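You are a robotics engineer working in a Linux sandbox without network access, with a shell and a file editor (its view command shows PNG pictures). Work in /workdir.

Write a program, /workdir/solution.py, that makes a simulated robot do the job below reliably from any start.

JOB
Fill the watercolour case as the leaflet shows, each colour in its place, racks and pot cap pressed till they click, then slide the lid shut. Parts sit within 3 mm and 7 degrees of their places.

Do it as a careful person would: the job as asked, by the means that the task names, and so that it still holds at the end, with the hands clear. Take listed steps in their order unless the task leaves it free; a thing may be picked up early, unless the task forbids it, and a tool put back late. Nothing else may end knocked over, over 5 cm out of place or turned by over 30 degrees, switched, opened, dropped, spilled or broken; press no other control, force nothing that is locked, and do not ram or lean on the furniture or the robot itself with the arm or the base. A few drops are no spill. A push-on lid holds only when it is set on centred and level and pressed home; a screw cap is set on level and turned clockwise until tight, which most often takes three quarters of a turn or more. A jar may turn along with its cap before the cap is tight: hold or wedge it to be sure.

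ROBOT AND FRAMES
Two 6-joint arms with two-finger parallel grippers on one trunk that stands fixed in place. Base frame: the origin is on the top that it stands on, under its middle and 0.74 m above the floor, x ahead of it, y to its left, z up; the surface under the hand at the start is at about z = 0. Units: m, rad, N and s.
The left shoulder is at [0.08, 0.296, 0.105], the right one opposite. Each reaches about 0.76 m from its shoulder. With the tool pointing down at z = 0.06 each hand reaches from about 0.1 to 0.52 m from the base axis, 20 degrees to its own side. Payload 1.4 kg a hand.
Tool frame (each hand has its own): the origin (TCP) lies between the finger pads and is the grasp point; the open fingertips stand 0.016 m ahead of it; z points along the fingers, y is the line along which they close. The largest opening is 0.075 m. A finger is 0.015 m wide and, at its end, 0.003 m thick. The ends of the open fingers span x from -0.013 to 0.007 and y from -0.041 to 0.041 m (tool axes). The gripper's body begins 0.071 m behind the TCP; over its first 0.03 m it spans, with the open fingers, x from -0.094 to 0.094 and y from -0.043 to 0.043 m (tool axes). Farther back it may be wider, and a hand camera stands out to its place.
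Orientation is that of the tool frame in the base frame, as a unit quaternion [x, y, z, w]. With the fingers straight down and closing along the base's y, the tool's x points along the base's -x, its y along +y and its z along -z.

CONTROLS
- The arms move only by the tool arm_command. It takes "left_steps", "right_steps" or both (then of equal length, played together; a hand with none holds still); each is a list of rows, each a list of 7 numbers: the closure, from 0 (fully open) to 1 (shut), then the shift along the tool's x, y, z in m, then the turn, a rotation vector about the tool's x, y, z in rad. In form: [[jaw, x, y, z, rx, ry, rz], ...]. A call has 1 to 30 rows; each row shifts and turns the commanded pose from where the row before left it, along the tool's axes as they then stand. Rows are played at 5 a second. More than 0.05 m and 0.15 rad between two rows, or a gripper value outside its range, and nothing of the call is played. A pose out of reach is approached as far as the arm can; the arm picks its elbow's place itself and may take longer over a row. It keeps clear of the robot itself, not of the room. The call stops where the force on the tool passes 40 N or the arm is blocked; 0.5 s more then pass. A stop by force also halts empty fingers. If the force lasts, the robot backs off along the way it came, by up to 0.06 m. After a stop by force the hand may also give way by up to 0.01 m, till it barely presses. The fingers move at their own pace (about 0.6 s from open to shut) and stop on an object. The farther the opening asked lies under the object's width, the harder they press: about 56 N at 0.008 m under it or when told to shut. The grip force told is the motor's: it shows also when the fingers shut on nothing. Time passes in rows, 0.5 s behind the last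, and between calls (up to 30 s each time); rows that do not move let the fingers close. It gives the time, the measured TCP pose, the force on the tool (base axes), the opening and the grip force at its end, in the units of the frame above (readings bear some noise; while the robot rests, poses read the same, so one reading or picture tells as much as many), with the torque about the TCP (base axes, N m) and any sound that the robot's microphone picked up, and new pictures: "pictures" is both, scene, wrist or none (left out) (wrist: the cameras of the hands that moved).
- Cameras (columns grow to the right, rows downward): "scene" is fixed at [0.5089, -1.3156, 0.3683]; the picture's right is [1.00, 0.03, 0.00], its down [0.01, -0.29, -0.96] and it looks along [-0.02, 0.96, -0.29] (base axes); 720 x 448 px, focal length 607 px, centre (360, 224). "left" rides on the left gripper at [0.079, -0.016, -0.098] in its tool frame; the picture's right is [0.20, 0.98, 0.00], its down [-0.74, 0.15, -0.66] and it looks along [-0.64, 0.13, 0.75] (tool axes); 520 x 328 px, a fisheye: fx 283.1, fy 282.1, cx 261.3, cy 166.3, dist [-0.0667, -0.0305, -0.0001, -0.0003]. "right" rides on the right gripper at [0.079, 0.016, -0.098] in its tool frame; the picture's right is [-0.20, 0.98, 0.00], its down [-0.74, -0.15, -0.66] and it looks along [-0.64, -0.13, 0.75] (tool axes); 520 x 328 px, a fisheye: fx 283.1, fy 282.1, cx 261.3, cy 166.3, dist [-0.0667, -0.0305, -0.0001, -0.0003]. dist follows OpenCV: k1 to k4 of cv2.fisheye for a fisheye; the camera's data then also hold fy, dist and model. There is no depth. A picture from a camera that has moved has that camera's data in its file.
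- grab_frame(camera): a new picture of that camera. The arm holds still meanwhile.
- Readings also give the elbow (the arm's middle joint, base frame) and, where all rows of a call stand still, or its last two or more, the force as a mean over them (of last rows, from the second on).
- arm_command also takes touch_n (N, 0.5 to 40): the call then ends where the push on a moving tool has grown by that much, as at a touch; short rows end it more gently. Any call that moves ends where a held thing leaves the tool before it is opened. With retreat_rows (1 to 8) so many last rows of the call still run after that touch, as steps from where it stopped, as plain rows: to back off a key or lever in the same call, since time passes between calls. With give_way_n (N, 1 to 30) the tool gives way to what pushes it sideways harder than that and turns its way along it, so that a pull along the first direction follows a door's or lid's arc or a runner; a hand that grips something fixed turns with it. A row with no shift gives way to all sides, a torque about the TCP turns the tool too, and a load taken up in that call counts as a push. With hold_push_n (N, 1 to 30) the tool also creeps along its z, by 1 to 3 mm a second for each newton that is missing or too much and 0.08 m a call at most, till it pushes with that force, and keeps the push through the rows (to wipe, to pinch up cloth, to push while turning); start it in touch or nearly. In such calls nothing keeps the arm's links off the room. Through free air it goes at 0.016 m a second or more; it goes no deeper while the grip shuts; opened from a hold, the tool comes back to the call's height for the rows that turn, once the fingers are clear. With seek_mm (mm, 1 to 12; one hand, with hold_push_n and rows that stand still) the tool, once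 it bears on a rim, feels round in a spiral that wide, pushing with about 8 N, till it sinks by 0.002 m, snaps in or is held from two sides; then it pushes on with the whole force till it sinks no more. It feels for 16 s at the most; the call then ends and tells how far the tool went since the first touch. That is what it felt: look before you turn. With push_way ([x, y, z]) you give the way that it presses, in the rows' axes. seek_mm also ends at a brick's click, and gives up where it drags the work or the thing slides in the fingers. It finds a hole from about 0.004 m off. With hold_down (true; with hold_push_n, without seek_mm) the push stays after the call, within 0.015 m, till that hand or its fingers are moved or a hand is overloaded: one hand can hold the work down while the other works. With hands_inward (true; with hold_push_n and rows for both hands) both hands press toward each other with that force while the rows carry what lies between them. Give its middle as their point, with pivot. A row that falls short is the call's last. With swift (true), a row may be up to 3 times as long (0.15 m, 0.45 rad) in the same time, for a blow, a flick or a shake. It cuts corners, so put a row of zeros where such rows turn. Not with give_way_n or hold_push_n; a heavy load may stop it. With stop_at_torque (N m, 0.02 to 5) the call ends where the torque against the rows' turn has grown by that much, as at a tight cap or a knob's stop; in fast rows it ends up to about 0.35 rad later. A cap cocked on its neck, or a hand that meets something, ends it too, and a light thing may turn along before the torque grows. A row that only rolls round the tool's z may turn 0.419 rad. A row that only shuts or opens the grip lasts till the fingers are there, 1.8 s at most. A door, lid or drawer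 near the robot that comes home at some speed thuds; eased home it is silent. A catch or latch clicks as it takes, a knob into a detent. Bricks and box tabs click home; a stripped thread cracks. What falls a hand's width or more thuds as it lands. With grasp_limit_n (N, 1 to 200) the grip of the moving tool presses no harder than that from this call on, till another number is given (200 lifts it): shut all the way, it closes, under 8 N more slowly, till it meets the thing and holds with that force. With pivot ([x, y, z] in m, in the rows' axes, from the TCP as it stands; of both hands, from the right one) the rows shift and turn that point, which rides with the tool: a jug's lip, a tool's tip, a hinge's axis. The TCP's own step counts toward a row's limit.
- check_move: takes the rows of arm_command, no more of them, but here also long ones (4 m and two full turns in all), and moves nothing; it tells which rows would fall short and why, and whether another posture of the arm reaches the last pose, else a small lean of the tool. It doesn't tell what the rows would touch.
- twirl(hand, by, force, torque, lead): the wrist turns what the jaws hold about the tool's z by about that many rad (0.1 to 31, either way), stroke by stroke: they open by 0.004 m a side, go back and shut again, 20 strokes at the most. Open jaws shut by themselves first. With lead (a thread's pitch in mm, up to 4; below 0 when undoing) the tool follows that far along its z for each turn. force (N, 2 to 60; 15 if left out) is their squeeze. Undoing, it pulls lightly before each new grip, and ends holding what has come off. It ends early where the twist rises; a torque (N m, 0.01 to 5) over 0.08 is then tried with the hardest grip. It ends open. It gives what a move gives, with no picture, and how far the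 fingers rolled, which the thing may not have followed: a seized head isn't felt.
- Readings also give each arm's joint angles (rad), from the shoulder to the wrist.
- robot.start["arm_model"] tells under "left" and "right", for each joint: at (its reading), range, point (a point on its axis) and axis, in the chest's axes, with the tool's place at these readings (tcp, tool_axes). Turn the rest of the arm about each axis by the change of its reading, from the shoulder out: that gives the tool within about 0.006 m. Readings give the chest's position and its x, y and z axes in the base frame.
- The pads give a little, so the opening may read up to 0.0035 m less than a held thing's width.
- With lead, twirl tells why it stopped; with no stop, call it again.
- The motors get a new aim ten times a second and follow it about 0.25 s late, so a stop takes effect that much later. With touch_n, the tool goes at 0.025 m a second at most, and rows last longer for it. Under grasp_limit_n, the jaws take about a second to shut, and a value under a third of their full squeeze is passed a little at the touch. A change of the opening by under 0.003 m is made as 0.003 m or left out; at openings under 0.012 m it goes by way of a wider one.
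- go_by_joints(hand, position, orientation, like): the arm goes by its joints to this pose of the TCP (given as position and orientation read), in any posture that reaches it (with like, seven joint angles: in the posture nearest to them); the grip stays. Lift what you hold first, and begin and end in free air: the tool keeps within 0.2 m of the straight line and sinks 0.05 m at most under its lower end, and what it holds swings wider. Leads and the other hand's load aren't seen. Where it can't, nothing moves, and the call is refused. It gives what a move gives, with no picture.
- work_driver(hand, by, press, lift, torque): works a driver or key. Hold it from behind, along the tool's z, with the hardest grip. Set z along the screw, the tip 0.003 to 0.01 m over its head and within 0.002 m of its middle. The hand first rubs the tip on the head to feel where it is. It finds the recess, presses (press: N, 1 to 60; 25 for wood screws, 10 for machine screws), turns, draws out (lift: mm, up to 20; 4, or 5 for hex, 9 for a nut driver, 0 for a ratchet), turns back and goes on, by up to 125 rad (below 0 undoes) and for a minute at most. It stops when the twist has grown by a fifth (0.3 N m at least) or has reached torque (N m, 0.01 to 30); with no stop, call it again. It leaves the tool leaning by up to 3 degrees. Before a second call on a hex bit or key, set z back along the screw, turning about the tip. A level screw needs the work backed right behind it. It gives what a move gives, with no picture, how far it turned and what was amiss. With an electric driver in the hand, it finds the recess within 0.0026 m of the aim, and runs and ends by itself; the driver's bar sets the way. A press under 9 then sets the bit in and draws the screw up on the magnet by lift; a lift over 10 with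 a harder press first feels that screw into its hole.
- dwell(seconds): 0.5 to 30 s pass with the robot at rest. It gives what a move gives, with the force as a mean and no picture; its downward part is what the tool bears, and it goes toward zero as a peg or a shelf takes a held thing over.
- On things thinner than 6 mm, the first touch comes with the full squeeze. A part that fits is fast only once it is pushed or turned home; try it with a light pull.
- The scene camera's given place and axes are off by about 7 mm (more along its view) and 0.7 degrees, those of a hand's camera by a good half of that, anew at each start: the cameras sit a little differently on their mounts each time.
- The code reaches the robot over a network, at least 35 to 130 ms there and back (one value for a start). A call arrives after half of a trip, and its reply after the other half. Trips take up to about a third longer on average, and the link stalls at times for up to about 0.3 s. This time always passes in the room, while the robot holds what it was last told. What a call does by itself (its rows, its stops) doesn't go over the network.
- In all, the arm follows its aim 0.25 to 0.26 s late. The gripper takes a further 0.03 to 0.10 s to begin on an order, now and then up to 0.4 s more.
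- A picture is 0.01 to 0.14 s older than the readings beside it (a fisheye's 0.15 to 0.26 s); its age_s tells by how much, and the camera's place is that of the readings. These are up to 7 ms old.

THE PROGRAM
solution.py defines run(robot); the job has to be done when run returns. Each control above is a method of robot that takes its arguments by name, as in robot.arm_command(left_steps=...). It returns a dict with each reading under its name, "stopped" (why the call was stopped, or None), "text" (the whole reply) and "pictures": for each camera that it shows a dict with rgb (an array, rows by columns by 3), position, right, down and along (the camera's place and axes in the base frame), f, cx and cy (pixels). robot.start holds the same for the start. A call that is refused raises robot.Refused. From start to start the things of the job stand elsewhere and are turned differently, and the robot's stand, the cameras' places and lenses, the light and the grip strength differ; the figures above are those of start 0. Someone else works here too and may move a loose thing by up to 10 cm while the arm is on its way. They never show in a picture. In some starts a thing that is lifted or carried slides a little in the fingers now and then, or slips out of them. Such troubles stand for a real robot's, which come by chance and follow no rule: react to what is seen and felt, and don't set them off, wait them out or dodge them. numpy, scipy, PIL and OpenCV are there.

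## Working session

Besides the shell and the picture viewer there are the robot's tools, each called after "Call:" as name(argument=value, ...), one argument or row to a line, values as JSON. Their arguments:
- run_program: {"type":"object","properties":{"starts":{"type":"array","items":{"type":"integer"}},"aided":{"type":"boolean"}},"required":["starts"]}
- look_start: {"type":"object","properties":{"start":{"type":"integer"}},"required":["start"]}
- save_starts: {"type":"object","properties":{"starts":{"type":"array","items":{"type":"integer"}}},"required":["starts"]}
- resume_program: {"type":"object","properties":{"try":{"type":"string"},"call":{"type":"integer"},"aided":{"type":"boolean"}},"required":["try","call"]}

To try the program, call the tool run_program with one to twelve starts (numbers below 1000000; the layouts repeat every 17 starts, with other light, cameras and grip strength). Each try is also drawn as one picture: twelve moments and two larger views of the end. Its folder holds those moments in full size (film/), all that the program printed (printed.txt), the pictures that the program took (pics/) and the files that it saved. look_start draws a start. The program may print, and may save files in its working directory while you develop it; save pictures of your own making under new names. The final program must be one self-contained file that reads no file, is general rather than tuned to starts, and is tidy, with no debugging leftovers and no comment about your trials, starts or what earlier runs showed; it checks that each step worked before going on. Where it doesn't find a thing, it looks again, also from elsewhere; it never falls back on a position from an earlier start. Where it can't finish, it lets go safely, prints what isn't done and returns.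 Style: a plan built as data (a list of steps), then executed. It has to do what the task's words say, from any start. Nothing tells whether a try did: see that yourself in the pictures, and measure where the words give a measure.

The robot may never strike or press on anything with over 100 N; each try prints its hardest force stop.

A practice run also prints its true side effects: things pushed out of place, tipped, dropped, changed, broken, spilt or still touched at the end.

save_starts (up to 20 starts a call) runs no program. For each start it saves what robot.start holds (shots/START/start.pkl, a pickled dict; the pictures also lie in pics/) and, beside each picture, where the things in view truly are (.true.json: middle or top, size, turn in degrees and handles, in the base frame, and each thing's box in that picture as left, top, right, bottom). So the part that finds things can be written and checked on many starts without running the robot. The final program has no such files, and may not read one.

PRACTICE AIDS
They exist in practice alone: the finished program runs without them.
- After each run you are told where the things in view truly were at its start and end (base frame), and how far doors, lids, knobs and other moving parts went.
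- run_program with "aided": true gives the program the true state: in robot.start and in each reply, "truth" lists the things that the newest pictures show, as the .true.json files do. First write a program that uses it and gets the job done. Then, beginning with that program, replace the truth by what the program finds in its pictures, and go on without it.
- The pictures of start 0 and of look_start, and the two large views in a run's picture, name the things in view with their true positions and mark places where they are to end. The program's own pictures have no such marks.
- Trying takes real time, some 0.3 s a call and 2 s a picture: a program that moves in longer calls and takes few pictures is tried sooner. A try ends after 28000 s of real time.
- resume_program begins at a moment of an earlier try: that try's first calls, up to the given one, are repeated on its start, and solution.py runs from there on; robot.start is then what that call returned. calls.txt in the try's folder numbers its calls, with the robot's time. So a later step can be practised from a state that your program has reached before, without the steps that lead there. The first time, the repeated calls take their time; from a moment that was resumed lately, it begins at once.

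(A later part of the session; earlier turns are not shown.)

```bash
cd /workdir && cat src/d_arm.py
```

```text
# ---------------------------------------------------------------- one arm

FULL_GAP = 0.075
PAD = np.array([0.00075, 0, 0.0125])    # the point of the pads that takes a part, in the tool frame
PLAY = 0.001 * np.array([3.5, 1, 0.5, 2.5, 3.5, 2])      # a link trails its motor by this much
STIFFNESS = np.array([80, 80, 80, 10, 10, 10])           # of the motors, in N m per rad
OFFSETS, SAG, MOUNT = slice(0, 6), slice(6, 9), slice(9, 15)
ERROR_DOUBT = np.array([0.03] + [0.05] * 5 + [0.03] * 3 + [0.004] * 3 + [0.012] * 3)


def levers(q):
    """How far out the hand hangs from the shoulder, the elbow and the wrist, in the joints' places."""
    slope = q[..., 1] + q[..., 2] - np.pi / 2
    wrist = -0.13 * np.sin(slope + q[..., 3] - np.pi / 2)
    elbow = wrist + FOREARM[0] * np.cos(slope) + FOREARM[1] * np.sin(slope)
    return np.stack([elbow + UPPER_ARM * np.sin(q[..., 1]), elbow, wrist], -1)


class Arm:
    """An arm with what is known of its errors. Joint angles are the links' true ones unless named motor or aim."""

    def __init__(self, robot, name):
        self.robot, self.name, self.side = robot, name, 1 if name == "left" else -1
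        points = robot.start["arm_model"][name]["point"]
        self.root = np.round(robot.start["chest position"], 2) * (1, 1, 0) + (*points[0][:2], robot.start["chest position"][2])
        self.errors = np.zeros(len(ERROR_DOUBT))
        self.motor, self.way = None, np.zeros(6)
        self.clicks = 0                 # of parts that it heard click home, less those that it heard pop out
        self.read(robot.start)
        self.nominal_mount = inv(forward(self.root, self.motor)) @ View(robot.start["pictures"][name]).T
        self.aim, self.synced = self.motor.copy(), False
        self.rub, self.stops = np.ones(6), np.full(6, 2)    # each joint's friction over the usual, and from how many stops
        self.opening = self.gap
        self.held = self.hold = None    # the part in the fingers, and its pose in the tool frame
        self.grasp = None               # how it was taken
        self.gain = np.ones(3)          # the camera's white balance
        self.probe = View(robot.start["pictures"][name])    # to try out what a picture would show
        self.probe.T = self.mount
        self.probe.blocked |= self.probe.cover([np.vstack(finger_hulls(gap)[:4]) for gap in (0, FULL_GAP)] + finger_hulls(0)[4:], 4)
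        self.probe.blocked[:12] = self.probe.blocked[-12:] = True

    def read(self, reply):
        j, s = reply[self.name + "_joint angles"], self.side
        motor = np.array([-s * j[0], j[1], j[3], j[4], s * (j[5] - np.pi / 2), s * j[6]])
        position = forward(self.root, motor)[:3, 3]
        J = jacobian(self.root, motor, position)[:3]
        motor += J.T @ np.linalg.solve(J @ J.T + 0.02 * np.eye(3), reply[self.name + "_position"] - position)
        if self.motor is not None:
            self.way = np.clip(self.way + (motor - self.motor) / np.maximum(PLAY, 0.002), -1, 1)
        self.motor, self.reply = motor, reply
        self.gap = reply[self.name + "_finger_gap"]
        self.listen(reply)

    def listen(self, reply):
        heard = reply.get("heard") or ""
        self.clicks += heard.count("snap") - heard.count("pop")
        return reply

    def bend(self, q):
        """True minus motor angles, without the play."""
        bend = np.zeros(np.shape(q)) + self.errors[OFFSETS]
        bend[..., 1:4] += self.errors[SAG] * levers(q)
        return bend

    def joints(self, motor, way):
        return motor + self.bend(motor) - PLAY * way

    @property
    def q(self):
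        return self.joints(self.motor, self.way)

    @property
    def tool(self):
        return forward(self.root, self.q)

    @property
    def mount(self):
        return nudge(self.nominal_mount, self.errors[MOUNT])

    @property
    def load(self):
        """Balls round what is held, in the tool frame."""
        return None if self.held is None else placed(self.hold, self.held.kind.balls)

    @property
    def empty(self):
        """Whether the fingers have shut farther than what they took would let them."""
        return self.gap < max(self.grasp.width - 0.005, 0.001)

    def friction(self, q):
        """How far a moving motor trails its aim."""
        shoulder, _, wrist = np.abs(levers(q))
        return 0.001 * self.rub * (7, np.clip(66 * shoulder - 2, 8, 30), 18, 13 + 35 * wrist, 13, 14)

    def strain(self, q, point, force):
        """How far the motors must be aimed past their angles for a point of the tool to exert a force."""
        return jacobian(self.root, q, apply(forward(self.root, q), point))[:3].T @ force / STIFFNESS

    def give(self, way):
        """How far the pads give way to a newton along a way."""
        return self.strain(self.q, PAD, way) ** 2 @ STIFFNESS

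    def droop(self, q):
        """How far the weight of the arm and of what it holds takes the motors past their aim."""
        load = 0 if self.held is None else self.strain(q, self.hold[:3, 3], self.held.kind.weight * UP)
        return np.r_[0, levers(q) * (0.014, 0.005, 0.02), 0, 0] - load

    def lag(self):
        """How far the motors trail their aim, in units of their friction."""
        return (self.aim + self.droop(self.q) - self.motor) / self.friction(self.q)

    def slack(self, q):
        """How far the motors stay from their limits at these angles; -1 where there are none."""
        motor = q - self.bend(q)
        return np.nan_to_num(np.minimum(motor - JOINT_LOW, JOINT_HIGH - motor).min(-1), nan=-1)

    def self_gap(self, q, gap):
        """How clear of the robot itself the hand is for the controller, which goes by the motors' angles."""
        upper, _, tool = arm_balls(self.root, q - self.bend(q))
        hand = placed(tool, hand_balls(self.side, gap))
        foot = (box_distance(hand[..., :3] - self.root * (1, 1, 0), -FOOT, FOOT) - hand[..., 3]).min(-1)
        return np.min([foot, ball_gap(hand, upper[..., 2:, :]), ball_gap(hand, MAST_BALLS[:10])], 0)

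    def balls(self):
        upper, fore, tool = arm_balls(self.root, self.q)
        return np.vstack([upper, fore, placed(tool, hand_balls(self.side, self.gap))])

    def outline(self, q):
        """Fewer and larger balls round the arm at some angles."""
        upper, fore, tool = arm_balls(self.root, q)
        return np.vstack([upper, fore, placed(tool, HAND_OUTLINE)])

    def reach(self, tools):
        """The angles for poses of the tool, which are leant outward about the pads where the elbow or the wrist needs it."""
        pads = apply(tools, PAD)
        axes = np.cross(unit((pads - self.root) * (1, 1, 0)), UP)
        q = inverse(self.root, pose(pads) @ rot(np.multiply.outer(np.arange(0, 0.25, 0.005), axes)) @ pose(-pads) @ tools)
        motor = q - self.bend(q)
        able = (motor[..., 2] > JOINT_LOW[2] + 0.13) * (1 + (motor[..., 3] < JOINT_HIGH[3] - 0.05))
        if not able.any(0).all():
            raise Trouble(f"the {self.name} arm can't reach")
        return np.take_along_axis(q, able.argmax(0)[None, ..., None], 0)[0]

    def sync(self):
        """Tell the controller the motors' aim anew, since steps add up with small errors; failing that, where they stand."""
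        stand, s = self.motor, self.side
        if stand[2] < JOINT_LOW[2]:
            stand = self.reach(self.tool[None])[0] - self.bend(stand)
        for aim in np.clip([self.aim] * self.synced + [stand], JOINT_LOW + 0.01, JOINT_HIGH - 0.01):
            T = forward(self.root, aim)
            with suppress(self.robot.Refused):
                self.read(self.robot.go_by_joints(
                    hand=self.name, position=T[:3, 3].tolist(), orientation=Rotation.from_matrix(T[:3, :3]).as_quat().tolist(),
                    like=np.r_[-s * aim[0], aim[1], 0, aim[2], aim[3], s * aim[4] + np.pi / 2, s * aim[5]].tolist()))
                self.aim, self.synced = aim, True
                return
        self.aim, self.synced = self.motor.copy(), False

    def play(self, aims, pace=0.04, still=0, **options):
        """Lead the motors' aim through a list of angles, by at most pace metres a row."""
        path = [self.aim]
        for aim in np.clip(np.reshape(aims, (-1, 6)), JOINT_LOW, JOINT_HIGH):
            poses = forward(self.root, np.linspace(path[-1], aim, 9))
            steps = between(poses[:-1], poses[1:])
            count = 8 * max(norm(steps[:, :3]).max() / pace, norm(steps[:, 3:]).max() / min(0.135, 5 * pace))
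            path += list(np.linspace(path[-1], aim, int(count) + 2)[1:])
        path += path[-1:] * still
        for first in range(1, len(path), 30):
            aims = np.array([self.aim] + path[first:first + 30])
            poses = forward(self.root, aims)
            steps = inv(poses[:-1]) @ poses[1:]
            rows = np.c_[np.full(len(steps), np.clip(1 - self.opening / FULL_GAP, 0, 1)), steps[:, :3, 3], rotvec(steps)]
            reply = self.robot.arm_command(**{self.name + "_steps": rows.tolist()}, **options)
            self.read(reply)
            self.aim, short = aims[-1], "out of reach" in reply["text"]
            touched = reply["stopped"] or "leant on" in reply["text"] and "it leant on something"
            if (touched or np.abs(self.aim - self.motor).max() > 0.35
                    or short and norm(between(poses[-1], forward(self.root, self.motor))[:3]) > 0.03):
                self.aim, self.synced = self.motor.copy(), False
                raise Trouble(f"the {self.name} arm was held up: {touched}") if touched else Shortfall(f"the {self.name} arm fell short")
            if short:
                self.sync()

    def follow(self, path, pace=0.04, still=1, forces=(0 * UP,), point=PAD, **options):
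        """Lead the links through a list of angles, aiming ahead by the friction, the play and the forces to bear on with."""
        aims, last, play, run = [], self.q, self.way, np.zeros(6)
        lead = np.clip(self.lag(), -0.7, 0.7)
        shares = np.linspace(0, len(forces) - 1, len(path) + 1)[1:]
        for q, force in zip(path, np.transpose([np.interp(shares, range(len(forces)), f) for f in np.transpose(forces)])):
            step = np.where(np.abs(q - last) > 0.002, q - last, 0)
            last, run = last + step, np.where(run * step < 0, 0, run) + step
            lead, play = (np.where(step, np.sign(step), old) for old in (lead, play))
            aims.append(q - self.bend(q - self.bend(q)) + PLAY * play + self.friction(q) * lead - self.droop(q)
                        + self.strain(q, point, force))
        self.play(aims, pace, still, **options)
        if still and not np.any(forces) and self.tool[2, 3] > 0.07:
            self.stops = self.stops + (np.abs(run) > 0.035)
            self.rub = self.rub * (1 + (np.abs(run) > 0.035) * np.clip(lead * self.lag() - 1, -0.7, 0.7) / self.stops)

    def glide(self, *targets, pace=0.012, **options):
        """Lead the tool along straight lines through poses."""
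        poses = [self.tool]
        for T in targets:
            start, step = poses[-1], between(poses[-1], T)
            shares = np.linspace(0, 1, 2 + int(max(norm(step[:3]), 0.15 * norm(step[3:])) / max(0.9 * pace, 0.005)))
            poses += [nudge(start, share * step) for share in shares[1:]]
        self.follow(self.reach(np.array(poses[1:])), pace, **options)

    def miss(self, T):
        """Where the pads are, from where they would be at a pose and in its axes."""
        return apply(inv(T) @ self.tool, PAD) - PAD

    def settle(self, T, allowed):
        """Make up, joint by joint, for what the friction has left of the way to a pose; False if the pads stay too far off."""
        for _ in range(3):
            if np.all(np.abs(self.miss(T)) < allowed) or np.abs(self.lag()).max() > 3.5:
                break
            step = self.reach(T[None])[0] - self.q
            way = np.sign(step) * (np.abs(step) > 0.0015)
            stuck = np.maximum(0.7 - way * self.lag(), 0) * self.friction(self.q) + (1 - way * self.way) * PLAY
            self.play([self.aim + step + way * stuck], 0.012, still=2)
            note("settle", self.miss(T) / MM, np.round(step * 1000), np.round(self.lag(), 1))
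        return np.all(np.abs(self.miss(T)) < allowed)

    def push(self, force, point=PAD, **options):
        """Aim the motors so that a point of the tool bears on what it touches with a force."""
        strain = self.strain(self.q, point, force)
        self.play([self.motor - self.droop(self.q) + strain + np.clip(strain, -self.friction(self.q), self.friction(self.q))], **options)

    def grip(self, opening, **options):
        self.opening = opening
        self.play([], still=2, **options)

    def look(self, bodies):
        """A picture, in which the balls bodies stand in the way."""
        view = View(self.listen(self.robot.grab_frame(camera=self.name))["pictures"][self.name])
        view.arm, view.motor, view.way, view.gap, view.bodies = self, self.motor, self.way, self.gap, bodies
        self.locate(view)
        self.mask(view)
        return view

    def locate(self, view):
        view.tool = forward(self.root, self.joints(view.motor, view.way))
        view.T = view.tool @ self.mount

    def mask(self, view):
        view.balance(self.gain)
        fingers = view.cover([apply(view.tool, hull) for hull in finger_hulls(view.gap)], 3)
        view.blocked = view.off_lens | fingers | view.cover_balls(view.bodies)
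```

```bash
cd /workdir && awk '$1>=928 && $1<=950' runs/069_start203/notes.txt | sed 's/np.float64//g' | cut -c1-200; sed -n '929,950p' runs/069_start203/calls.txt | cut -c1-220; cat vw.py | head -30
```

```text
928 spot cap None ['0.40'] [-1.6 -2.5 1.7 | 0.4 -0.1 0.1] tilt 0
928 == pot cap right True cost 0.1 r 0.33 tilt 0>0 w 43 c 0.0
931 spot cap None ['0.64'] [-0.7 -2.2 3.5 | 0.1 0.0 0.0] tilt 1
931   mouth 0.01 32 False
933 feel: seen 5.2 felt [4.1 4.1] [-0.3  1.9  7.7] step 14 depth 8
934 spot cap None ['0.60'] [-0.1 -0.0 -0.1 | -0.2 0.1 0.1] tilt 0
934 miss [1.4 1.4 1.8]
936 gap 42.8 16.0 [-1.7 -0.3 -1.1]
940 held ['0.56', '0.59', '0.49'] 46 [-0.2 0.2 0.1 | -0.5 -0.9 -0.0] gap 42.8
940 case 0.74 n 260 [-3.8 1.7 -1.3 | -0.1 0.4 -0.6]
940 sweeps [-1.1  3.8]
941 down [-2.6 -0.6 1.1 | 0.4 0.3 -0.4] None
943 open None
949 case 0.77 n 294 [0.2 -0.2 -1.6 | 0.6 0.2 0.5]
949 case 0.78 n 274 [0.7 -2.3 -0.7 | -0.1 0.9 -0.1]
949 SITS cap [0.22, 0.1] [-0.9  0.9 -2.2] None
929 1596.1 s go_by_joints
930 1599.6 s arm_command
931 1599.7 s grab_frame
932 1601.9 s arm_command
933 1603.3 s arm_command
934 1603.4 s grab_frame
935 1605.0 s arm_command
936 1607.0 s arm_command
937 1609.0 s arm_command
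938 1609.8 s go_by_joints
939 1613.7 s arm_command
940 1613.8 s grab_frame
941 1617.4 s arm_command
942 1618.3 s arm_command
943 1619.5 s arm_command
944 1623.3 s arm_command
945 1625.7 s arm_command
946 1625.8 s grab_frame
947 1626.7 s go_by_joints
948 1630.4 s arm_command
949 1630.5 s grab_frame
950 1631.7 s go_by_joints
# vw.py RUN [-s scale] [-c cols] [-z half] [-n] calls... : logged views with overlays -> pics/a.png
from dbg import *
KN={k.name:k for k in KINDS}
def rundir(r): return r if '/' in str(r) else sorted(glob.glob('/workdir/runs/%s*'%r))[0]
def views_of(r):
    L=pickle.load(open(rundir(r)+'/log.pkl','rb'));out={}
    for e in L['views']:
        v=View(dict(rgb=e['rgb'] if e['rgb'].ndim==3 else cv2.imdecode(e['rgb'],1),f=e['focal'][0],fy=e['focal'][1],cx=e['centre'][0],cy=e['centre'][1],dist=e['dist'],position=e['T'][:3,3],right=e['T'][:3,0],down=e['T'][:3,1],along=e['T'][:3,2]))
        v.balance(e['gain']);v.blocked=np.unpackbits(e['blocked'])[:v.blocked.size].reshape(v.blocked.shape)>0;v.tool,v.gap,v.e=e['tool'],e['gap'],e;out[e['call']]=v
    return out,L['log']
def crop(im,v,p,half,sc):
    u,r=(v.project(p)*sc).astype(int);h=int(half*sc);u=np.clip(u,h,im.shape[1]-h);r=np.clip(r,min(h,im.shape[0]//2),im.shape[0]-min(h,im.shape[0]//2))
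    return im[max(r-h,0):r+h,u-h:u+h]
if __name__=='__main__':
    import argparse
    ap=argparse.ArgumentParser();ap.add_argument('run');ap.add_argument('calls',nargs='*',type=int);ap.add_argument('-s',type=float,default=1);ap.add_argument('-c',type=int,default=2);ap.add_argument('-z',type=int,default=0);ap.add_argument('-n',action='store_true')
    a=ap.parse_intermixed_args();V,_=views_of(a.run);ims=[]
    for c in a.calls or V:
        v=V[c];im=canvas(v,a.s,.8)
        if not a.n:
            for k,T,col in v.e['parts']:
                if k!=v.e['held'] or norm(T[:3,3]-(v.tool@v.e['hold'])[:3,3])>.2: overlay(im,v,KN[k].wire,T,a.s)
            if v.e['held']: overlay(im,v,KN[v.e['held']].wire,v.tool@v.e['hold'],a.s,(255,0,255))
            overlay(im,v,case_wire,v.e['case'],a.s,(0,255,255))
        if a.z: im=crop(im,v,apply(v.tool,(0,0,.016)),a.z,a.s).copy()
        cv2.putText(im,str(c),(4,16),0,.55,(0,255,255),2);ims.append(im)
    sheet(ims,a.c)
```

```bash
cd /workdir && python3 vw.py 069_start203 934 940 946 949 952 955 -s 1.8 -z 110 -c 3
```

```text
(no output)
```

View /workdir/pics/a.png

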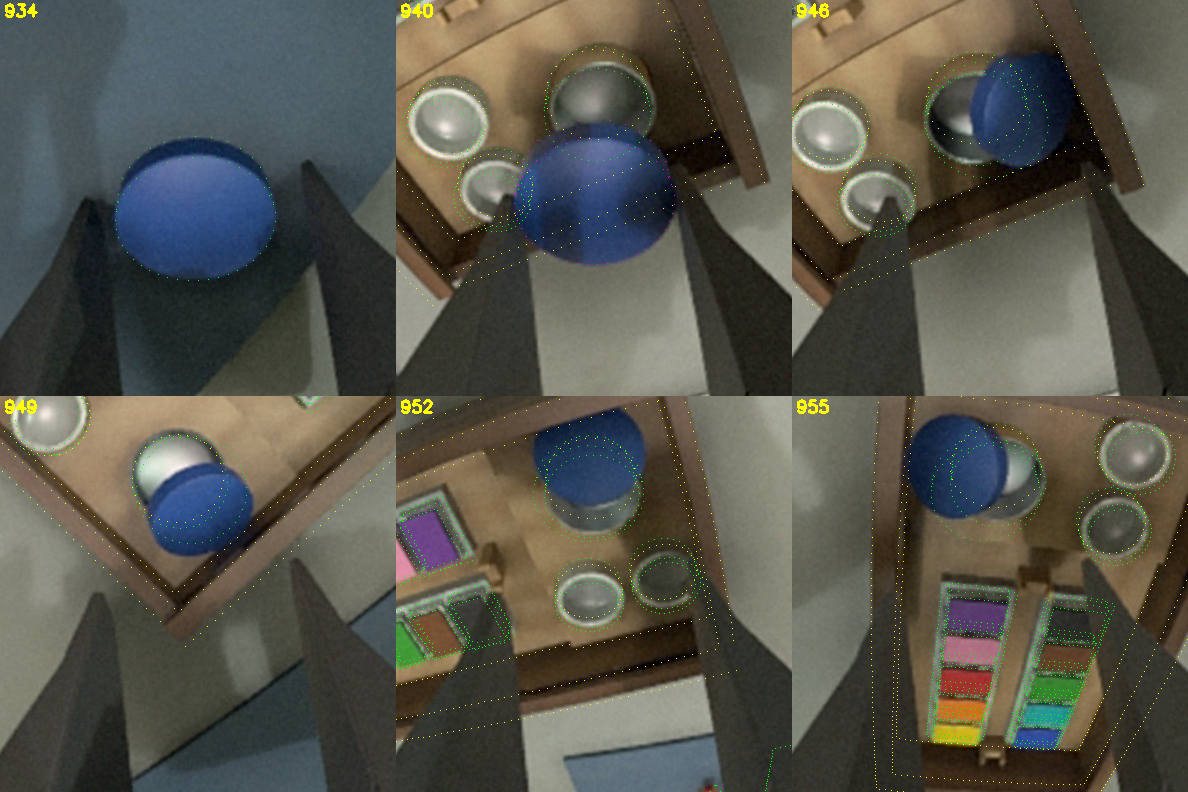

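```bash
cd /workdir && cat t124.py; cat t123.py; cat dl.py; grep -n "def sweep" -A22 src/*.py | head -40; grep -n "def worth" -A10 src/*.py
```

```text
# mouth score statistics at the spot views
from vw import *
import re
R={'cap':(18.2,18.7),'well':(13.6,),'pot':(17.2,17.6)}
out={}
for d in sorted(glob.glob('runs/06[2-4]_*')):
    try: V,_=views_of(d)
    except Exception: continue
    for l in open(d+'/notes.txt'):
        m=re.match(r"(\d+) spot (cap|well|pot) None \[(.*?)\] \[(.*?)\]",l)
        if not m or int(m[1]) not in V: continue
        c,k=int(m[1]),m[2];v=V[c];kind=KN[k]
        if max(float(x.strip("' ")) for x in m[3].split(','))<.4: continue
        step=np.array([float(x) for x in m[4].replace('|','').split()])*np.r_[[MM]*3,[DEG]*3]
        Ts=[T for kk,T,_ in v.e['parts'] if kk==k]
        if not Ts: continue
        T=nudge(min(Ts,key=lambda T:norm(T[:3,3]-v.tool[:3,3])),step)
        if T[2,2]<.9 or norm(T[:3,3]-v.tool[:3,3])>.12: continue
        f=fit(v,kind.wire,T,(.002,.002,.001,.01,.01,.01),(4,2.5),paint_at(v,kind,T))
        if f.score<.4: continue
        for r in R[k]:
            w=ring(r,2*kind.half[2]/MM,BRIGHT)*(1,1,1,-1,-1,-1,1)
            g=fit(v,lambda e,u:w,f.T,(.0003,.0003,.0003,.005,.005,.005),(2,))
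            flipped=k=='cap' and ("064_start78" in d and c>400 or "063_start78" in d and c>970)
            out.setdefault((k,r,flipped),[]).append((round(g.score,2),g.count,d[-11:],c))
for k,L in out.items():
    L.sort();s=[x[0] for x in L];print(k,len(L),np.percentile(s,[0,2,10,50,90,98,100]).round(2).tolist(),L[:3] if k[2] or k[0]!='cap' else L[-4:])
# t123.py kind run:call... : zoomed crops round a kind's part
from vw import *
kind=KN[sys.argv[1]];ims=[];cacheV={}
for a in sys.argv[2:]:
    r,c=a.split(':')
    if r not in cacheV: cacheV[r]=views_of(r)[0]
    v=cacheV[r][int(c)]
    Ts=[T for k,T,_ in v.e['parts'] if k==kind.name]
    T=min(Ts,key=lambda T:norm(T[:3,3]-v.tool[:3,3]))
    im=crop(canvas(v,2.5,.8),v,apply(T,kind.middle),55,2.5).copy();cv2.putText(im,a[-9:],(4,16),0,.55,(0,255,255),2);ims.append(im)
sheet(ims,4)
# load a checkpoint offline
from vw import *
import lib,types
def loadck(run,name):
    class U(pickle.Unpickler):
        def persistent_load(s,n): return None if n=='SPY' else getattr(lib,n)
    return U(open(rundir(run)+'/ck_%s.pkl'%name,'rb')).load()[1]
def mm(x): return '[%.1f %.1f %.1f | %.1f %.1f %.1f]'%(*(x[:3]/MM),*(x[3:]/DEG))
lib.note=lambda *a:print(*[mm(x) if isinstance(x,np.ndarray) and x.shape==(6,) else x for x in a])
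src/c_scene.py:37:def sweep(view, wire_of, T, reach, turn, size):
src/c_scene.py-38-    """Of the level shifts up to reach, lengthwise and across, and the turns up to turn degrees of a thing this size, the one on most edges."""
src/c_scene.py-39-    wire = wire_of(apply(inv(T), view.eye), T[2, :3])
src/c_scene.py-40-    wire = wire[::1 + len(wire) // 200]
src/c_scene.py-41-    ahead, behind_it = (view.project(apply(T, wire[:, :3] + way * wire[:, 3:6])) for way in (1e-4, -1e-4))
src/c_scene.py-42-    across = 2 * unit(ahead - behind_it)[:, ::-1] * (1, -1)
src/c_scene.py-43-    sign, base = (wire[:, 6] == BRIGHT) * 1.0 - (wire[:, 6] == DARK), level(T, T[2, 3])
src/c_scene.py-44-
src/c_scene.py-45-    def contrast(poses):
src/c_scene.py-46-        pixels = view.project(apply(poses @ inv(base) @ T, wire[:, :3]))
src/c_scene.py-47-        rise = sample(view.tone, pixels + across) - sample(view.tone, pixels - across)
src/c_scene.py-48-        rise = np.where(sign, sign * rise.mean(-1), norm(rise) / np.sqrt(3)).clip(0)
src/c_scene.py-49-        return np.where(view.sees(pixels), rise / (rise + 0.6), 0.2).sum(-1)
src/c_scene.py-50-
src/c_scene.py-51-    best, _ = best_place(contrast, base, *(around(far, 0.0012) for far in np.broadcast_to(reach, 2)), around(turn, 0.0015 / size / DEG))
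src/c_scene.py-52-    return best @ inv(base) @ T
src/c_scene.py-53-
src/c_scene.py-54-
src/c_scene.py-55-def quad_marks(corners):
src/c_scene.py-56-    """Points inside and just outside a flat four-cornered thing, with weights that tell them apart."""
src/c_scene.py-57-    a, b, _, d = corners
src/c_scene.py-58-    marks = np.linspace(0.08, 0.92, 6)
src/c_scene.py-59-    spots = [(u, v, 1 / 36) for u in marks for v in marks]
src/c_scene.py:20:def worth(view, points):
src/c_scene.py-21-    """From 0 to 1, how good a look a view has at points."""
src/c_scene.py-22-    rays = view.eye - points
src/c_scene.py-23-    return view.sees(view.project(points)) * ramp(norm(rays), 0.6, 0.25) * ramp(unit(rays)[..., 2], 0.4, 0.95) ** 2
src/c_scene.py-24-
src/c_scene.py-25-
src/c_scene.py-26-def best_place(score_of, T, xs, ys, degrees):
src/c_scene.py-27-    """Of the shifts and turns of T, the pose that scores best, and its score."""
src/c_scene.py-28-    poses = T @ flat(*combinations(xs, ys, np.multiply(degrees, DEG)))
src/c_scene.py-29-    scores = np.concatenate([score_of(poses[first:first + 4000]) for first in range(0, len(poses), 4000)])
src/c_scene.py-30-    return poses[scores.argmax()], scores.max()
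```

```bash
cd /workdir && for r in 202 203 210; do echo "--- $r"; grep "TROUBLE\|spot cap" runs/069_start$r/notes.txt | sed "s/np.float64//g; s/ None//g; s/'//g" | cut -c1-110 | awk '/TROUBLE/ || /spot cap/' | tail -32; done
```

```text
--- 202
480 TROUBLE red pan the pan was not gripped t3 753s
524 TROUBLE red pan the red pan is out of reach t4 848s
788 TROUBLE blue pan the blue pan is out of reach t5 1419s
840 TROUBLE blue pan the pan was not gripped t6 1578s
980 TROUBLE blue pan the blue pan is out of reach t7 1789s
1017 TROUBLE blue pan the pan was not gripped t8 1864s
1070 TROUBLE blue pan the pan was not gripped t9 1965s
1214 TROUBLE blue pan the blue pan is out of reach t10 2198s
1264 TROUBLE blue pan the pan was not gripped t11 2304s
1310 TROUBLE blue pan the pan was not gripped t12 2379s
1528 TROUBLE green pan the green pan would not go in t13 2706s
1581 TROUBLE green pan the green pan is out of reach t14 2813s
1725 TROUBLE green pan the green pan is out of reach t15 3025s
1856 TROUBLE green pan the right arm has no free way t16 3194s
2055 TROUBLE brown pan the pan was not gripped t17 3479s
2272 spot cap [0.29] [1.0 -0.5 -1.4 | 0.1 0.1 0.0] tilt 0
2272 TROUBLE pot cap the cap is not where it was t18 3765s
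2309 spot cap [0.30] [1.8 1.8 -1.9 | 0.1 0.2 -0.0] tilt 0
2309 TROUBLE pot cap the cap is not where it was t19 3804s
2429 spot cap [0.26] [-1.9 4.0 2.1 | 0.0 0.1 -0.0] tilt 0
2429 TROUBLE pot cap the cap is not where it was t20 3957s
2589 TROUBLE pot cap the pot cap was not found t21 4133s
2749 TROUBLE pot cap the pot cap was not found t22 4337s
2984 TROUBLE pot cap the pot cap was not found t23 4618s
3141 TROUBLE pot cap the pot cap was not found t24 4823s
3288 TROUBLE pot cap the pot cap was not found t25 4991s
3524 TROUBLE pot cap the pot cap was not found t26 5295s
3682 TROUBLE pot cap the pot cap was not found t27 5479s
3723 spot cap [0.32] [0.4 -0.6 -0.1 | 0.1 0.3 -0.2] tilt 0
3723 TROUBLE pot cap the cap is not where it was t28 5530s
3849 spot cap [0.32] [0.5 1.1 -0.9 | 0.1 0.3 -0.0] tilt 0
3849 TROUBLE pot cap the cap is not where it was t29 5695s
--- 203
444 TROUBLE black pan the pan is not where it was t0 592s
746 spot cap [0.52, 0.46] [-1.8 5.0 -1.7 | -0.3 0.4 -0.2] tilt 19
749 spot cap [0.19] [3.6 -9.4 -0.5 | -6.1 2.9 -3.8] tilt 18
749 TROUBLE pot cap the cap is not where it was t1 1027s
784 spot cap [0.42, 0.32, 0.32] [-0.6 7.4 -0.9 | -4.1 5.4 -2.1] tilt 15
787 spot cap [0.29] [2.4 -7.9 0.0 | 3.5 3.9 2.0] tilt 11
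788 TROUBLE pot cap the cap was not gripped t2 1070s
904 spot cap [0.64, 0.67, 0.60] [2.5 -2.4 2.6 | 6.1 1.5 4.2] tilt 10
910 spot cap [0.70] [13.5 -7.6 2.5 | -0.0 0.0 0.0] tilt 0
913 spot cap [0.59] [0.6 2.6 -0.9 | -0.1 0.4 -0.0] tilt 0
916 spot cap [0.51] [-3.3 1.0 -0.8 | -0.3 0.4 0.1] tilt 1
928 spot cap [0.40] [-1.6 -2.5 1.7 | 0.4 -0.1 0.1] tilt 0
931 spot cap [0.64] [-0.7 -2.2 3.5 | 0.1 0.0 0.0] tilt 1
934 spot cap [0.60] [-0.1 -0.0 -0.1 | -0.2 0.1 0.1] tilt 0
955 TROUBLE pot cap the pot cap is not to be seen in its seat t3 1402s
1112 TROUBLE pot cap the pot cap was not found t4 1669s
1270 TROUBLE pot cap the pot cap was not found t5 1867s
1483 TROUBLE pot cap the right arm has no free way t6 2099s
1622 TROUBLE pot cap the pot cap was not found t7 2268s
1657 spot cap [0.50] [11.7 4.3 -1.1 | 2.0 1.8 -1.8] tilt 90
1663 spot cap [0.09] [-19.1 -4.4 0.2 | -0.0 -0.0 -13.7] tilt 90
1663 TROUBLE pot cap the cap is not where it was t8 2312s
1891 TROUBLE pot cap the pot cap was not found t9 2579s
2049 TROUBLE pot cap the pot cap is out of reach t10 2747s
2219 TROUBLE pot cap the pot cap was not found t11 2923s
2444 TROUBLE pot cap the pot cap was not found t12 3153s
--- 210
423 TROUBLE orange pan the orange pan would not go in t2 665s
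548 TROUBLE pink pan the pink pan would not go in t3 844s
634 TROUBLE purple pan the pan is not where it was t4 970s
665 TROUBLE purple pan the pan is not where it was t5 1009s
797 TROUBLE purple pan the right arm was held up: it leant on something t6 1358s
858 TROUBLE purple pan the purple pan would not go in t7 1439s
1216 spot cap [0.65, 0.61] [-2.1 -0.8 2.8 | 0.0 -0.1 -0.1] tilt 0
1222 spot cap [0.12] [-20.7 -14.6 -0.6 | -0.0 0.0 0.0] tilt 0
1222 TROUBLE pot cap the cap is not where it was t8 1952s
1253 spot cap [0.65] [3.9 -0.7 2.7 | 0.2 0.1 -0.1] tilt 1
1259 spot cap [0.11] [-13.9 -15.1 -1.8 | 0.0 -0.0 -0.0] tilt 0
1259 TROUBLE pot cap the cap is not where it was t9 1987s
1378 spot cap [0.58] [-1.2 -1.7 2.0 | 0.0 -0.2 -0.1] tilt 0
1385 spot cap [0.55] [7.2 -4.8 0.0 | -0.1 0.3 0.0] tilt 0
1388 spot cap [0.38] [-0.3 -1.5 0.9 | 0.1 0.2 -0.1] tilt 1
1388 TROUBLE pot cap the cap is not where it was t10 2111s
1425 spot cap [0.39] [1.6 1.2 -1.1 | 0.2 0.4 -0.0] tilt 0
1425 TROUBLE pot cap the cap is not where it was t11 2146s
1574 spot cap [0.37] [-0.3 -1.7 -1.3 | 0.3 0.4 0.2] tilt 0
1574 TROUBLE pot cap the cap is not where it was t12 2308s
1697 spot cap [0.33] [2.0 -1.2 -0.3 | 0.2 0.2 0.1] tilt 0
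1697 TROUBLE pot cap the cap is not where it was t13 2442s
1850 TROUBLE pot cap the pot cap was not found t14 2605s
1884 spot cap [0.39] [0.9 0.2 -0.1 | 0.2 0.5 0.1] tilt 0
1884 TROUBLE pot cap the cap is not where it was t15 2640s
2129 spot cap [0.37] [-0.3 -1.7 -1.2 | 0.4 0.4 0.1] tilt 0
2129 TROUBLE pot cap the cap is not where it was t16 2891s
2164 spot cap [0.37] [3.8 -2.3 0.7 | 0.2 0.4 0.0] tilt 0
2164 TROUBLE pot cap the cap is not where it was t17 2925s
2201 spot cap [0.40] [1.3 0.4 -0.8 | 0.2 0.5 -0.1] tilt 0
2201 TROUBLE pot cap the cap is not where it was t18 2959s
2422 TROUBLE pot cap the pot cap was not found t19 3186s
```

```bash
cd /workdir && cat > t130.py <<'E'
# collect spot views of a kind: t130.py kind globs
from vw import *
import re
k=sys.argv[1];out=[]
for d in sorted(sum((glob.glob('runs/'+g+'*') for g in sys.argv[2:]),[])):
    try: V,_=views_of(d)
    except Exception: continue
    for l in open(d+'/notes.txt'):
        m=re.match(r"(\d+) spot (%s) (\w+) \[(.*?)\] \[(.*?)\]"%k,l)
        if not m or int(m[1]) not in V: continue
        c=int(m[1]);v=V[c]
        s=max(float(x.strip("' ")) for x in m[4].split(','))
        step=np.array([float(x) for x in m[5].replace('|','').split()])*np.r_[[MM]*3,[DEG]*3]
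        Ts=[T for kk,T,col in v.e['parts'] if kk==k and str(col)==m[3]]
        if not Ts: continue
        T0=min(Ts,key=lambda T:norm(T[:3,3]-v.tool[:3,3]))
        v._tone=None;e=v.e;v.e={x:e[x] for x in ('parts','case','held','hold','call')}
        out.append(dict(run=d[5:],call=c,view=v,T0=T0,T=nudge(T0,step),score=s,colour=m[3]))
pickle.dump(out,open('/tmp/spots_%s.pkl'%k,'wb'));print(len(out))
E
./build.sh >/dev/null; python3 t130.py cap 062 063 064 065 066 067 068 069
cat > t131.py <<'E'
from vw import *
D=pickle.load(open('/tmp/spots_cap.pkl','rb'))
for d in D:
    if d['run'][:3]!='069' : continue
    v,T=d['view'],d['T'];p=paint_at(v,CAP_KIND,T)
    w=CAP_KIND.wire(apply(inv(T),v.eye));top=w[(w[:,6]==PAINTED)]
    if p is None or len(top)==0: print(d['run'],d['call'],d['score'],None);continue
    near=facing(top,apply(inv(T),v.eye))
    def at(ws,f,dz=0):
        px=v.project(apply(T,ws[:,:3]*(f,f,1)+(0,0,dz)));s=v.sees(px)
        return np.median(sample(v.tone,px[s]),0).round(1) if s.sum()>1 else None
    low=top[near]*(1,1,0,1,1,1,1)
    if d['score']<.5 and d['score']>.25:print(d['run'][-3:],d['call'],d['score'],'top',p.round(1),'far out',at(top[~near],1.15),'side',at(top[near],1,-.005),'near out',at(low,1.15), 'el %.0f'%np.degrees(np.arcsin(unit(v.eye-T[:3,3])[2])))
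E
python3 t131.py
```

```text
195
200 611 0.48 top [4.3 5.  6.4] far out [6.1 6.2 5.8] side [3.9 4.6 5.6] near out [8.4 8.6 8.8] el 54
201 632 0.43 top [3.6 4.3 5.7] far out [5.5 5.3 4.9] side [3.4 3.8 5.1] near out [5.7 5.7 5.5] el 56
202 2272 0.29 top [5.2 6.1 8. ] far out [7.  7.6 8.5] side [3.3 4.5 6.4] near out [4.9 5.4 5.8] el 27
202 2309 0.3 top [5.6 6.6 8.5] far out [7.3 8.  8.8] side [3.2 4.2 5.7] near out [4.6 5.1 5.5] el 26
202 2429 0.26 top [5.5 6.5 8.3] far out [7.8 8.6 9.7] side [3.6 4.7 6.6] near out [5.1 5.5 5.9] el 25
202 3723 0.32 top [4.9 6.  7.9] far out [6.1 6.5 7.2] side [3.7 5.5 7.9] near out [6.5 7.2 8.2] el 32
202 3849 0.32 top [5.6 6.6 8.9] far out [7.4 8.  8.8] side [3.  4.2 5.7] near out [4.9 5.3 5.7] el 27
203 784 0.42 top [4.5 5.7 7.8] far out [7.2 7.4 8.1] side [5.3 5.7 5.6] near out [6.3 6.7 7.1] el 29
069_start203 787 0.29 None
203 928 0.4 top [6.  7.  9.2] far out [7.6 8.3 9.5] side [3.  3.8 5.3] near out [5.6 6.2 6.6] el 32
069_start203 1657 0.5 None
205 802 0.48 top [4.6 5.6 7.2] far out [7.2 7.2 6.8] side [4.8 6.  8.3] near out [9.4 9.5 9.7] el 26
206 1134 0.49 top [5.2 6.7 9.9] far out [4.4 5.  5.5] side [3.5 5.  7. ] near out [6.5 7.  7.8] el 53
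207 904 0.45 top [ 5.7  7.6 11.1] far out [4.9 5.1 4.8] side [7.  7.6 8.5] near out [7.6 8.2 9.1] el 59
209 2392 0.49 top [3.9 4.9 6.5] far out [5.8 5.9 5.5] side [4.4 5.6 7.8] near out [9.1 9.2 9.3] el 33
210 1388 0.38 top [4.5 5.6 7.3] far out [6.6 7.3 8.1] side [3.  4.1 5.9] near out [4.5 5.  5.4] el 28
210 1425 0.39 top [4.7 6.  8.1] far out [6.9 7.5 8.4] side [2.8 3.7 5.2] near out [4.3 4.8 5.1] el 28
210 1574 0.37 top [4.4 5.6 7.4] far out [7.1 7.8 8.9] side [3.  4.  5.7] near out [4.5 5.  5.3] el 28
210 1697 0.33 top [4.5 5.7 7.4] far out [6.4 7.  7.7] side [3.1 4.2 6.1] near out [5.3 5.9 6.5] el 33
210 1884 0.39 top [5.4 6.5 8.8] far out [7.6 8.1 9. ] side [3.1 4.1 5.8] near out [4.6 5.1 5.5] el 28
210 2129 0.37 top [4.7 5.7 7.6] far out [7.3 8.  9.2] side [3.2 4.2 5.9] near out [4.4 5.  5.3] el 28
210 2164 0.37 top [4.5 5.6 7.4] far out [6.3 6.8 7.5] side [3.1 4.3 6.1] near out [5.1 5.8 6.5] el 33
210 2201 0.4 top [5.  6.2 8.5] far out [7.3 7.9 8.7] side [2.9 3.8 5.5] near out [4.6 5.1 5.4] el 28
```

```bash
cd /workdir && cp -r src bak/14_src && cat > t132.py <<'E'
from vw import *
import lib
D=pickle.load(open('/tmp/spots_cap.pkl','rb'))
out=[]
for d in D:
    v,T=d['view'],d['T']
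    f=close_fit(v,CAP_KIND,CAP_KIND.wire,T,np.diag([.003,.003,.002,.004,.004,.05])**2,(6,4,2.5))
    # false places: 15 and 45 mm off
    g=[close_fit(v,CAP_KIND,CAP_KIND.wire,pose(r*np.array([np.cos(a),np.sin(a),0]))@T,np.diag([.003,.003,.002,.004,.004,.05])**2,(6,4,2.5)) for r in (.016,.05) for a in (0.5,2.6,4.7)]
    g=[x.score*(x.count>20) for x in g]
    out.append((d['run'],d['call'],d['score'],f.score,max(g[:3]),max(g[3:]),norm(between(T,f.T)[:3])/MM));v._tone=None
A=np.array([o[2:] for o in out]);good=A[:,0]>.25
for i,n in enumerate(['old','new','off16','off50','moved']): print(n,np.percentile(A[good,i],[0,2,10,50,90,98,100]).round(2))
print([(o[0][-3:],o[1],o[2],round(o[3],2)) for o in out if o[3]<.55])
E
python3 t132.py
python3 - <<'E'
from ed import *
sub('src/b_vision.py',"ANY, BRIGHT, DARK, LINE, PAINTED, ON_WHITE, WARM, COOL = range(8)","ANY, BRIGHT, DARK, LINE, PAINTED, ON_WHITE, WARM, COOL, BLUE = range(9)")
cut('src/b_vision.py',"def cylinder_wire(","def well_wire",'''def cylinder_wire(radius, height, eye, face, side=ANY):
    """The edges of a cylinder, with the looks of an end that faces the eye and of its side."""
    wires = []
    for z, sign in ((height, 1), (0, -1)):
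        if sign * (eye[2] - MM * z) < 0.1 * norm(eye):
            end = ring(radius, z, side)
            wires.append(end[facing(end, eye)] * (1, 1, 1, -sign, -sign, 1, 1))
        else:
            end = ring(radius, z, face, count=44)
            end[facing(end, eye, 0.25) & (side == face), 6] = ANY
            wires.append(end * (1, 1, 1, sign, sign, 1, 1))
    if norm(eye[:2]) > 2.5 * MM * radius:
        for sign in (1, -1):
            angle = np.arctan2(eye[1], eye[0]) + sign * np.arccos(MM * radius / norm(eye[:2]))
            x, y = radius * np.cos(angle), radius * np.sin(angle)
            wires.append(edge(*[(x, y, 0), (x, y, height)][::sign], side, 3.5))
    return np.vstack(wires)


''')
sub('src/b_vision.py',"cylinder_wire(*WELL, eye, BRIGHT, BRIGHT)","cylinder_wire(*WELL, eye, BRIGHT)")
sub('src/b_vision.py',"cylinder_wire(*CAP, eye, PAINTED, PAINTED)","cylinder_wire(*CAP, eye, BLUE, BLUE)")
sub('src/b_vision.py',"        elif look == ON_WHITE:","""        elif look == BLUE:
            blue = -warmth(inner[rows])
            trust[rows] = ramp(blue, 0.45, 0.7) * np.maximum(ramp(blue + warmth(outer[rows]), 0.05, 0.3), 0.2)
        elif look == ON_WHITE:""")
E
./build.sh; python3 t132.py
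```

```text
old [0.26 0.29 0.39 0.62 0.75 0.77 0.85]
new [0.22 0.29 0.38 0.63 0.75 0.78 0.85]
off16 [0.08 0.08 0.1  0.17 0.48 0.7  0.8 ]
off50 [0.05 0.06 0.09 0.14 0.3  0.49 0.58]
moved [0.03 0.04 0.09 0.43 2.86 4.54 7.17]
[('t51', 760, 0.29, 0.3), ('t52', 813, 0.45, 0.45), ('t52', 832, 0.47, 0.5), ('t53', 1032, 0.54, 0.53), ('t63', 744, 0.46, 0.47), ('t63', 760, 0.47, 0.46), ('t63', 763, 0.55, 0.54), ('t63', 766, 0.48, 0.48), ('t64', 667, 0.49, 0.47), ('t70', 945, 0.48, 0.49), ('t73', 953, 0.49, 0.5), ('t78', 856, 0.12, 0.11), ('t78', 892, 0.14, 0.14), ('t78', 976, 0.42, 0.44), ('t78', 990, 0.36, 0.37), ('t80', 766, 0.43, 0.44), ('t80', 785, 0.5, 0.5), ('t84', 1048, 0.1, 0.1), ('101', 353, 0.27, 0.22), ('101', 403, 0.23, 0.18), ('t69', 181, 0.44, 0.43), ('t69', 1727, 0.44, 0.43), ('t69', 1729, 0.4, 0.41), ('t78', 193, 0.11, 0.1), ('t78', 242, 0.09, 0.09), ('t78', 368, 0.1, 0.11), ('t78', 408, 0.46, 0.43), ('t78', 411, 0.54, 0.54), ('t78', 429, 0.43, 0.45), ('t78', 435, 0.52, 0.52), ('t78', 1069, 0.55, 0.54), ('t78', 1197, 0.54, 0.53), ('t84', 482, 0.1, 0.11), ('t84', 528, 0.49, 0.28), ('t84', 531, 0.0, 0.17), ('t84', 648, 0.73, 0.54), ('t84', 651, 0.58, 0.33), ('t86', 375, 0.48, 0.48), ('t95', 184, 0.12, 0.13), ('t95', 233, 0.47, 0.47), ('t97', 194, 0.5, 0.52), ('t97', 216, 0.5, 0.5), ('t78', 532, 0.25, 0.26), ('t78', 577, 0.36, 0.37), ('t78', 726, 0.33, 0.32), ('t78', 513, 0.28, 0.28), ('t78', 527, 0.12, 0.13), ('t78', 578, 0.51, 0.53), ('200', 611, 0.48, 0.47), ('201', 632, 0.43, 0.45), ('202', 2272, 0.29, 0.29), ('202', 2309, 0.3, 0.31), ('202', 2429, 0.26, 0.24), ('202', 3723, 0.32, 0.31), ('202', 3849, 0.32, 0.33), ('203', 746, 0.52, 0.51), ('203', 749, 0.19, 0.23), ('203', 784, 0.42, 0.42), ('203', 787, 0.29, 0.37), ('203', 916, 0.51, 0.46), ('203', 928, 0.4, 0.42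), ('203', 1657, 0.5, 0.54), ('203', 1663, 0.09, 0.1), ('205', 802, 0.48, 0.48), ('205', 821, 0.54, 0.54), ('206', 955, 0.14, 0.16), ('206', 1134, 0.49, 0.49), ('207', 904, 0.45, 0.47), ('209', 2392, 0.49, 0.48), ('210', 1222, 0.12, 0.11), ('210', 1259, 0.11, 0.11), ('210', 1388, 0.38, 0.37), ('210', 1425, 0.39, 0.41), ('210', 1574, 0.37, 0.39), ('210', 1697, 0.33, 0.32), ('210', 1884, 0.39, 0.41), ('210', 2129, 0.37, 0.35), ('210', 2164, 0.37, 0.35), ('210', 2201, 0.4, 0.4)]
old [0.26 0.29 0.39 0.62 0.75 0.77 0.85]
new [0.03 0.19 0.42 0.69 0.81 0.87 0.9 ]
off16 [0.05 0.06 0.09 0.19 0.73 0.82 0.89]
off50 [0.01 0.01 0.03 0.07 0.14 0.26 0.32]
moved [0.07 0.13 0.27 0.89 4.18 6.02 7.95]
[('t51', 760, 0.29, 0.43), ('t52', 813, 0.45, 0.46), ('t63', 744, 0.46, 0.44), ('t64', 667, 0.49, 0.53), ('t78', 856, 0.12, 0.08), ('t78', 892, 0.14, 0.18), ('t80', 766, 0.43, 0.41), ('t84', 1048, 0.1, 0.06), ('101', 350, 0.56, 0.53), ('101', 353, 0.27, 0.37), ('101', 403, 0.23, 0.27), ('t69', 181, 0.44, 0.41), ('t69', 1727, 0.44, 0.32), ('t69', 1729, 0.4, 0.29), ('t78', 193, 0.11, 0.02), ('t78', 242, 0.09, 0.08), ('t78', 368, 0.1, 0.11), ('t78', 1197, 0.54, 0.51), ('t84', 482, 0.1, 0.0), ('t84', 528, 0.49, 0.4), ('t84', 531, 0.0, 0.04), ('t84', 651, 0.58, 0.4), ('t86', 375, 0.48, 0.47), ('t95', 184, 0.12, 0.07), ('t95', 233, 0.47, 0.46), ('t97', 194, 0.5, 0.53), ('t78', 713, 0.79, 0.5), ('t78', 517, 0.62, 0.51), ('t78', 519, 0.68, 0.03), ('t78', 532, 0.25, 0.12), ('t78', 577, 0.36, 0.16), ('t78', 726, 0.33, 0.14), ('t78', 511, 0.59, 0.29), ('t78', 513, 0.28, 0.04), ('t78', 527, 0.12, 0.01), ('200', 611, 0.48, 0.54), ('201', 632, 0.43, 0.42), ('202', 2272, 0.29, 0.41), ('202', 2309, 0.3, 0.46), ('202', 2429, 0.26, 0.46), ('202', 3723, 0.32, 0.42), ('202', 3849, 0.32, 0.5), ('203', 746, 0.52,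 0.47), ('203', 749, 0.19, 0.25), ('203', 784, 0.42, 0.33), ('203', 787, 0.29, 0.21), ('203', 916, 0.51, 0.31), ('203', 1657, 0.5, 0.21), ('203', 1663, 0.09, 0.1), ('205', 802, 0.48, 0.42), ('206', 955, 0.14, 0.02), ('207', 904, 0.45, 0.48), ('209', 2392, 0.49, 0.51), ('210', 1222, 0.12, 0.09), ('210', 1259, 0.11, 0.04), ('210', 1388, 0.38, 0.47), ('210', 1697, 0.33, 0.48), ('210', 2164, 0.37, 0.47)]
```

```bash
cd /workdir && cat > t133.py <<'E'
from vw import *
D=pickle.load(open('/tmp/spots_%s.pkl'%sys.argv[1],'rb'));kind=KN[sys.argv[1]];ims=[];S=4
for a in sys.argv[2:]:
    r,c=a.split(':');d=[d for d in D if d['run'].endswith(r) and d['call']==int(c)][-1];v,T=d['view'],d['T']
    f=close_fit(v,kind,kind.wire,T,np.diag([.003,.003,.002,.004,.004,.05])**2,(6,4,2.5));T=f.T
    w=kind.wire(apply(inv(T),v.eye),T[2,:3]);P=apply(T,w[:,:3]);px=v.project(P);t=unit(v.project(P+1e-4*w[:,3:6]@T[:3,:3].T)-px);n=t[:,::-1]*(1,-1)
    o,s=edge_strength(v,px,n,w[:,6],3.5,v.blocked,paint_at(v,kind,T));wt=(s*np.exp(-.5*o**2)).max(1)
    im=canvas(v,S,.6)
    for p,x,ok in zip(px,wt,v.sees(px)):
        if ok: cv2.circle(im,tuple(((p+.5)*S).astype(int)),2,(0,int(255*x),int(255*(1-x))),-1)
    im=crop(im,v,apply(T,kind.middle),37,S).copy() if norm(px.max(0)-px.min(0))<85 else cv2.resize(crop(im,v,apply(T,kind.middle),60,S),(296,296),interpolation=cv2.INTER_AREA)
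    cv2.putText(im,a+' %.2f'%f.score,(4,16),0,.55,(0,255,255),2);ims.append(im)
sheet(ims,4)
E
python3 t133.py cap 202:2272 201:632 203:916 205:802 207:904 t78:519 t78:713 203:1657
```

```text
(no output)
```

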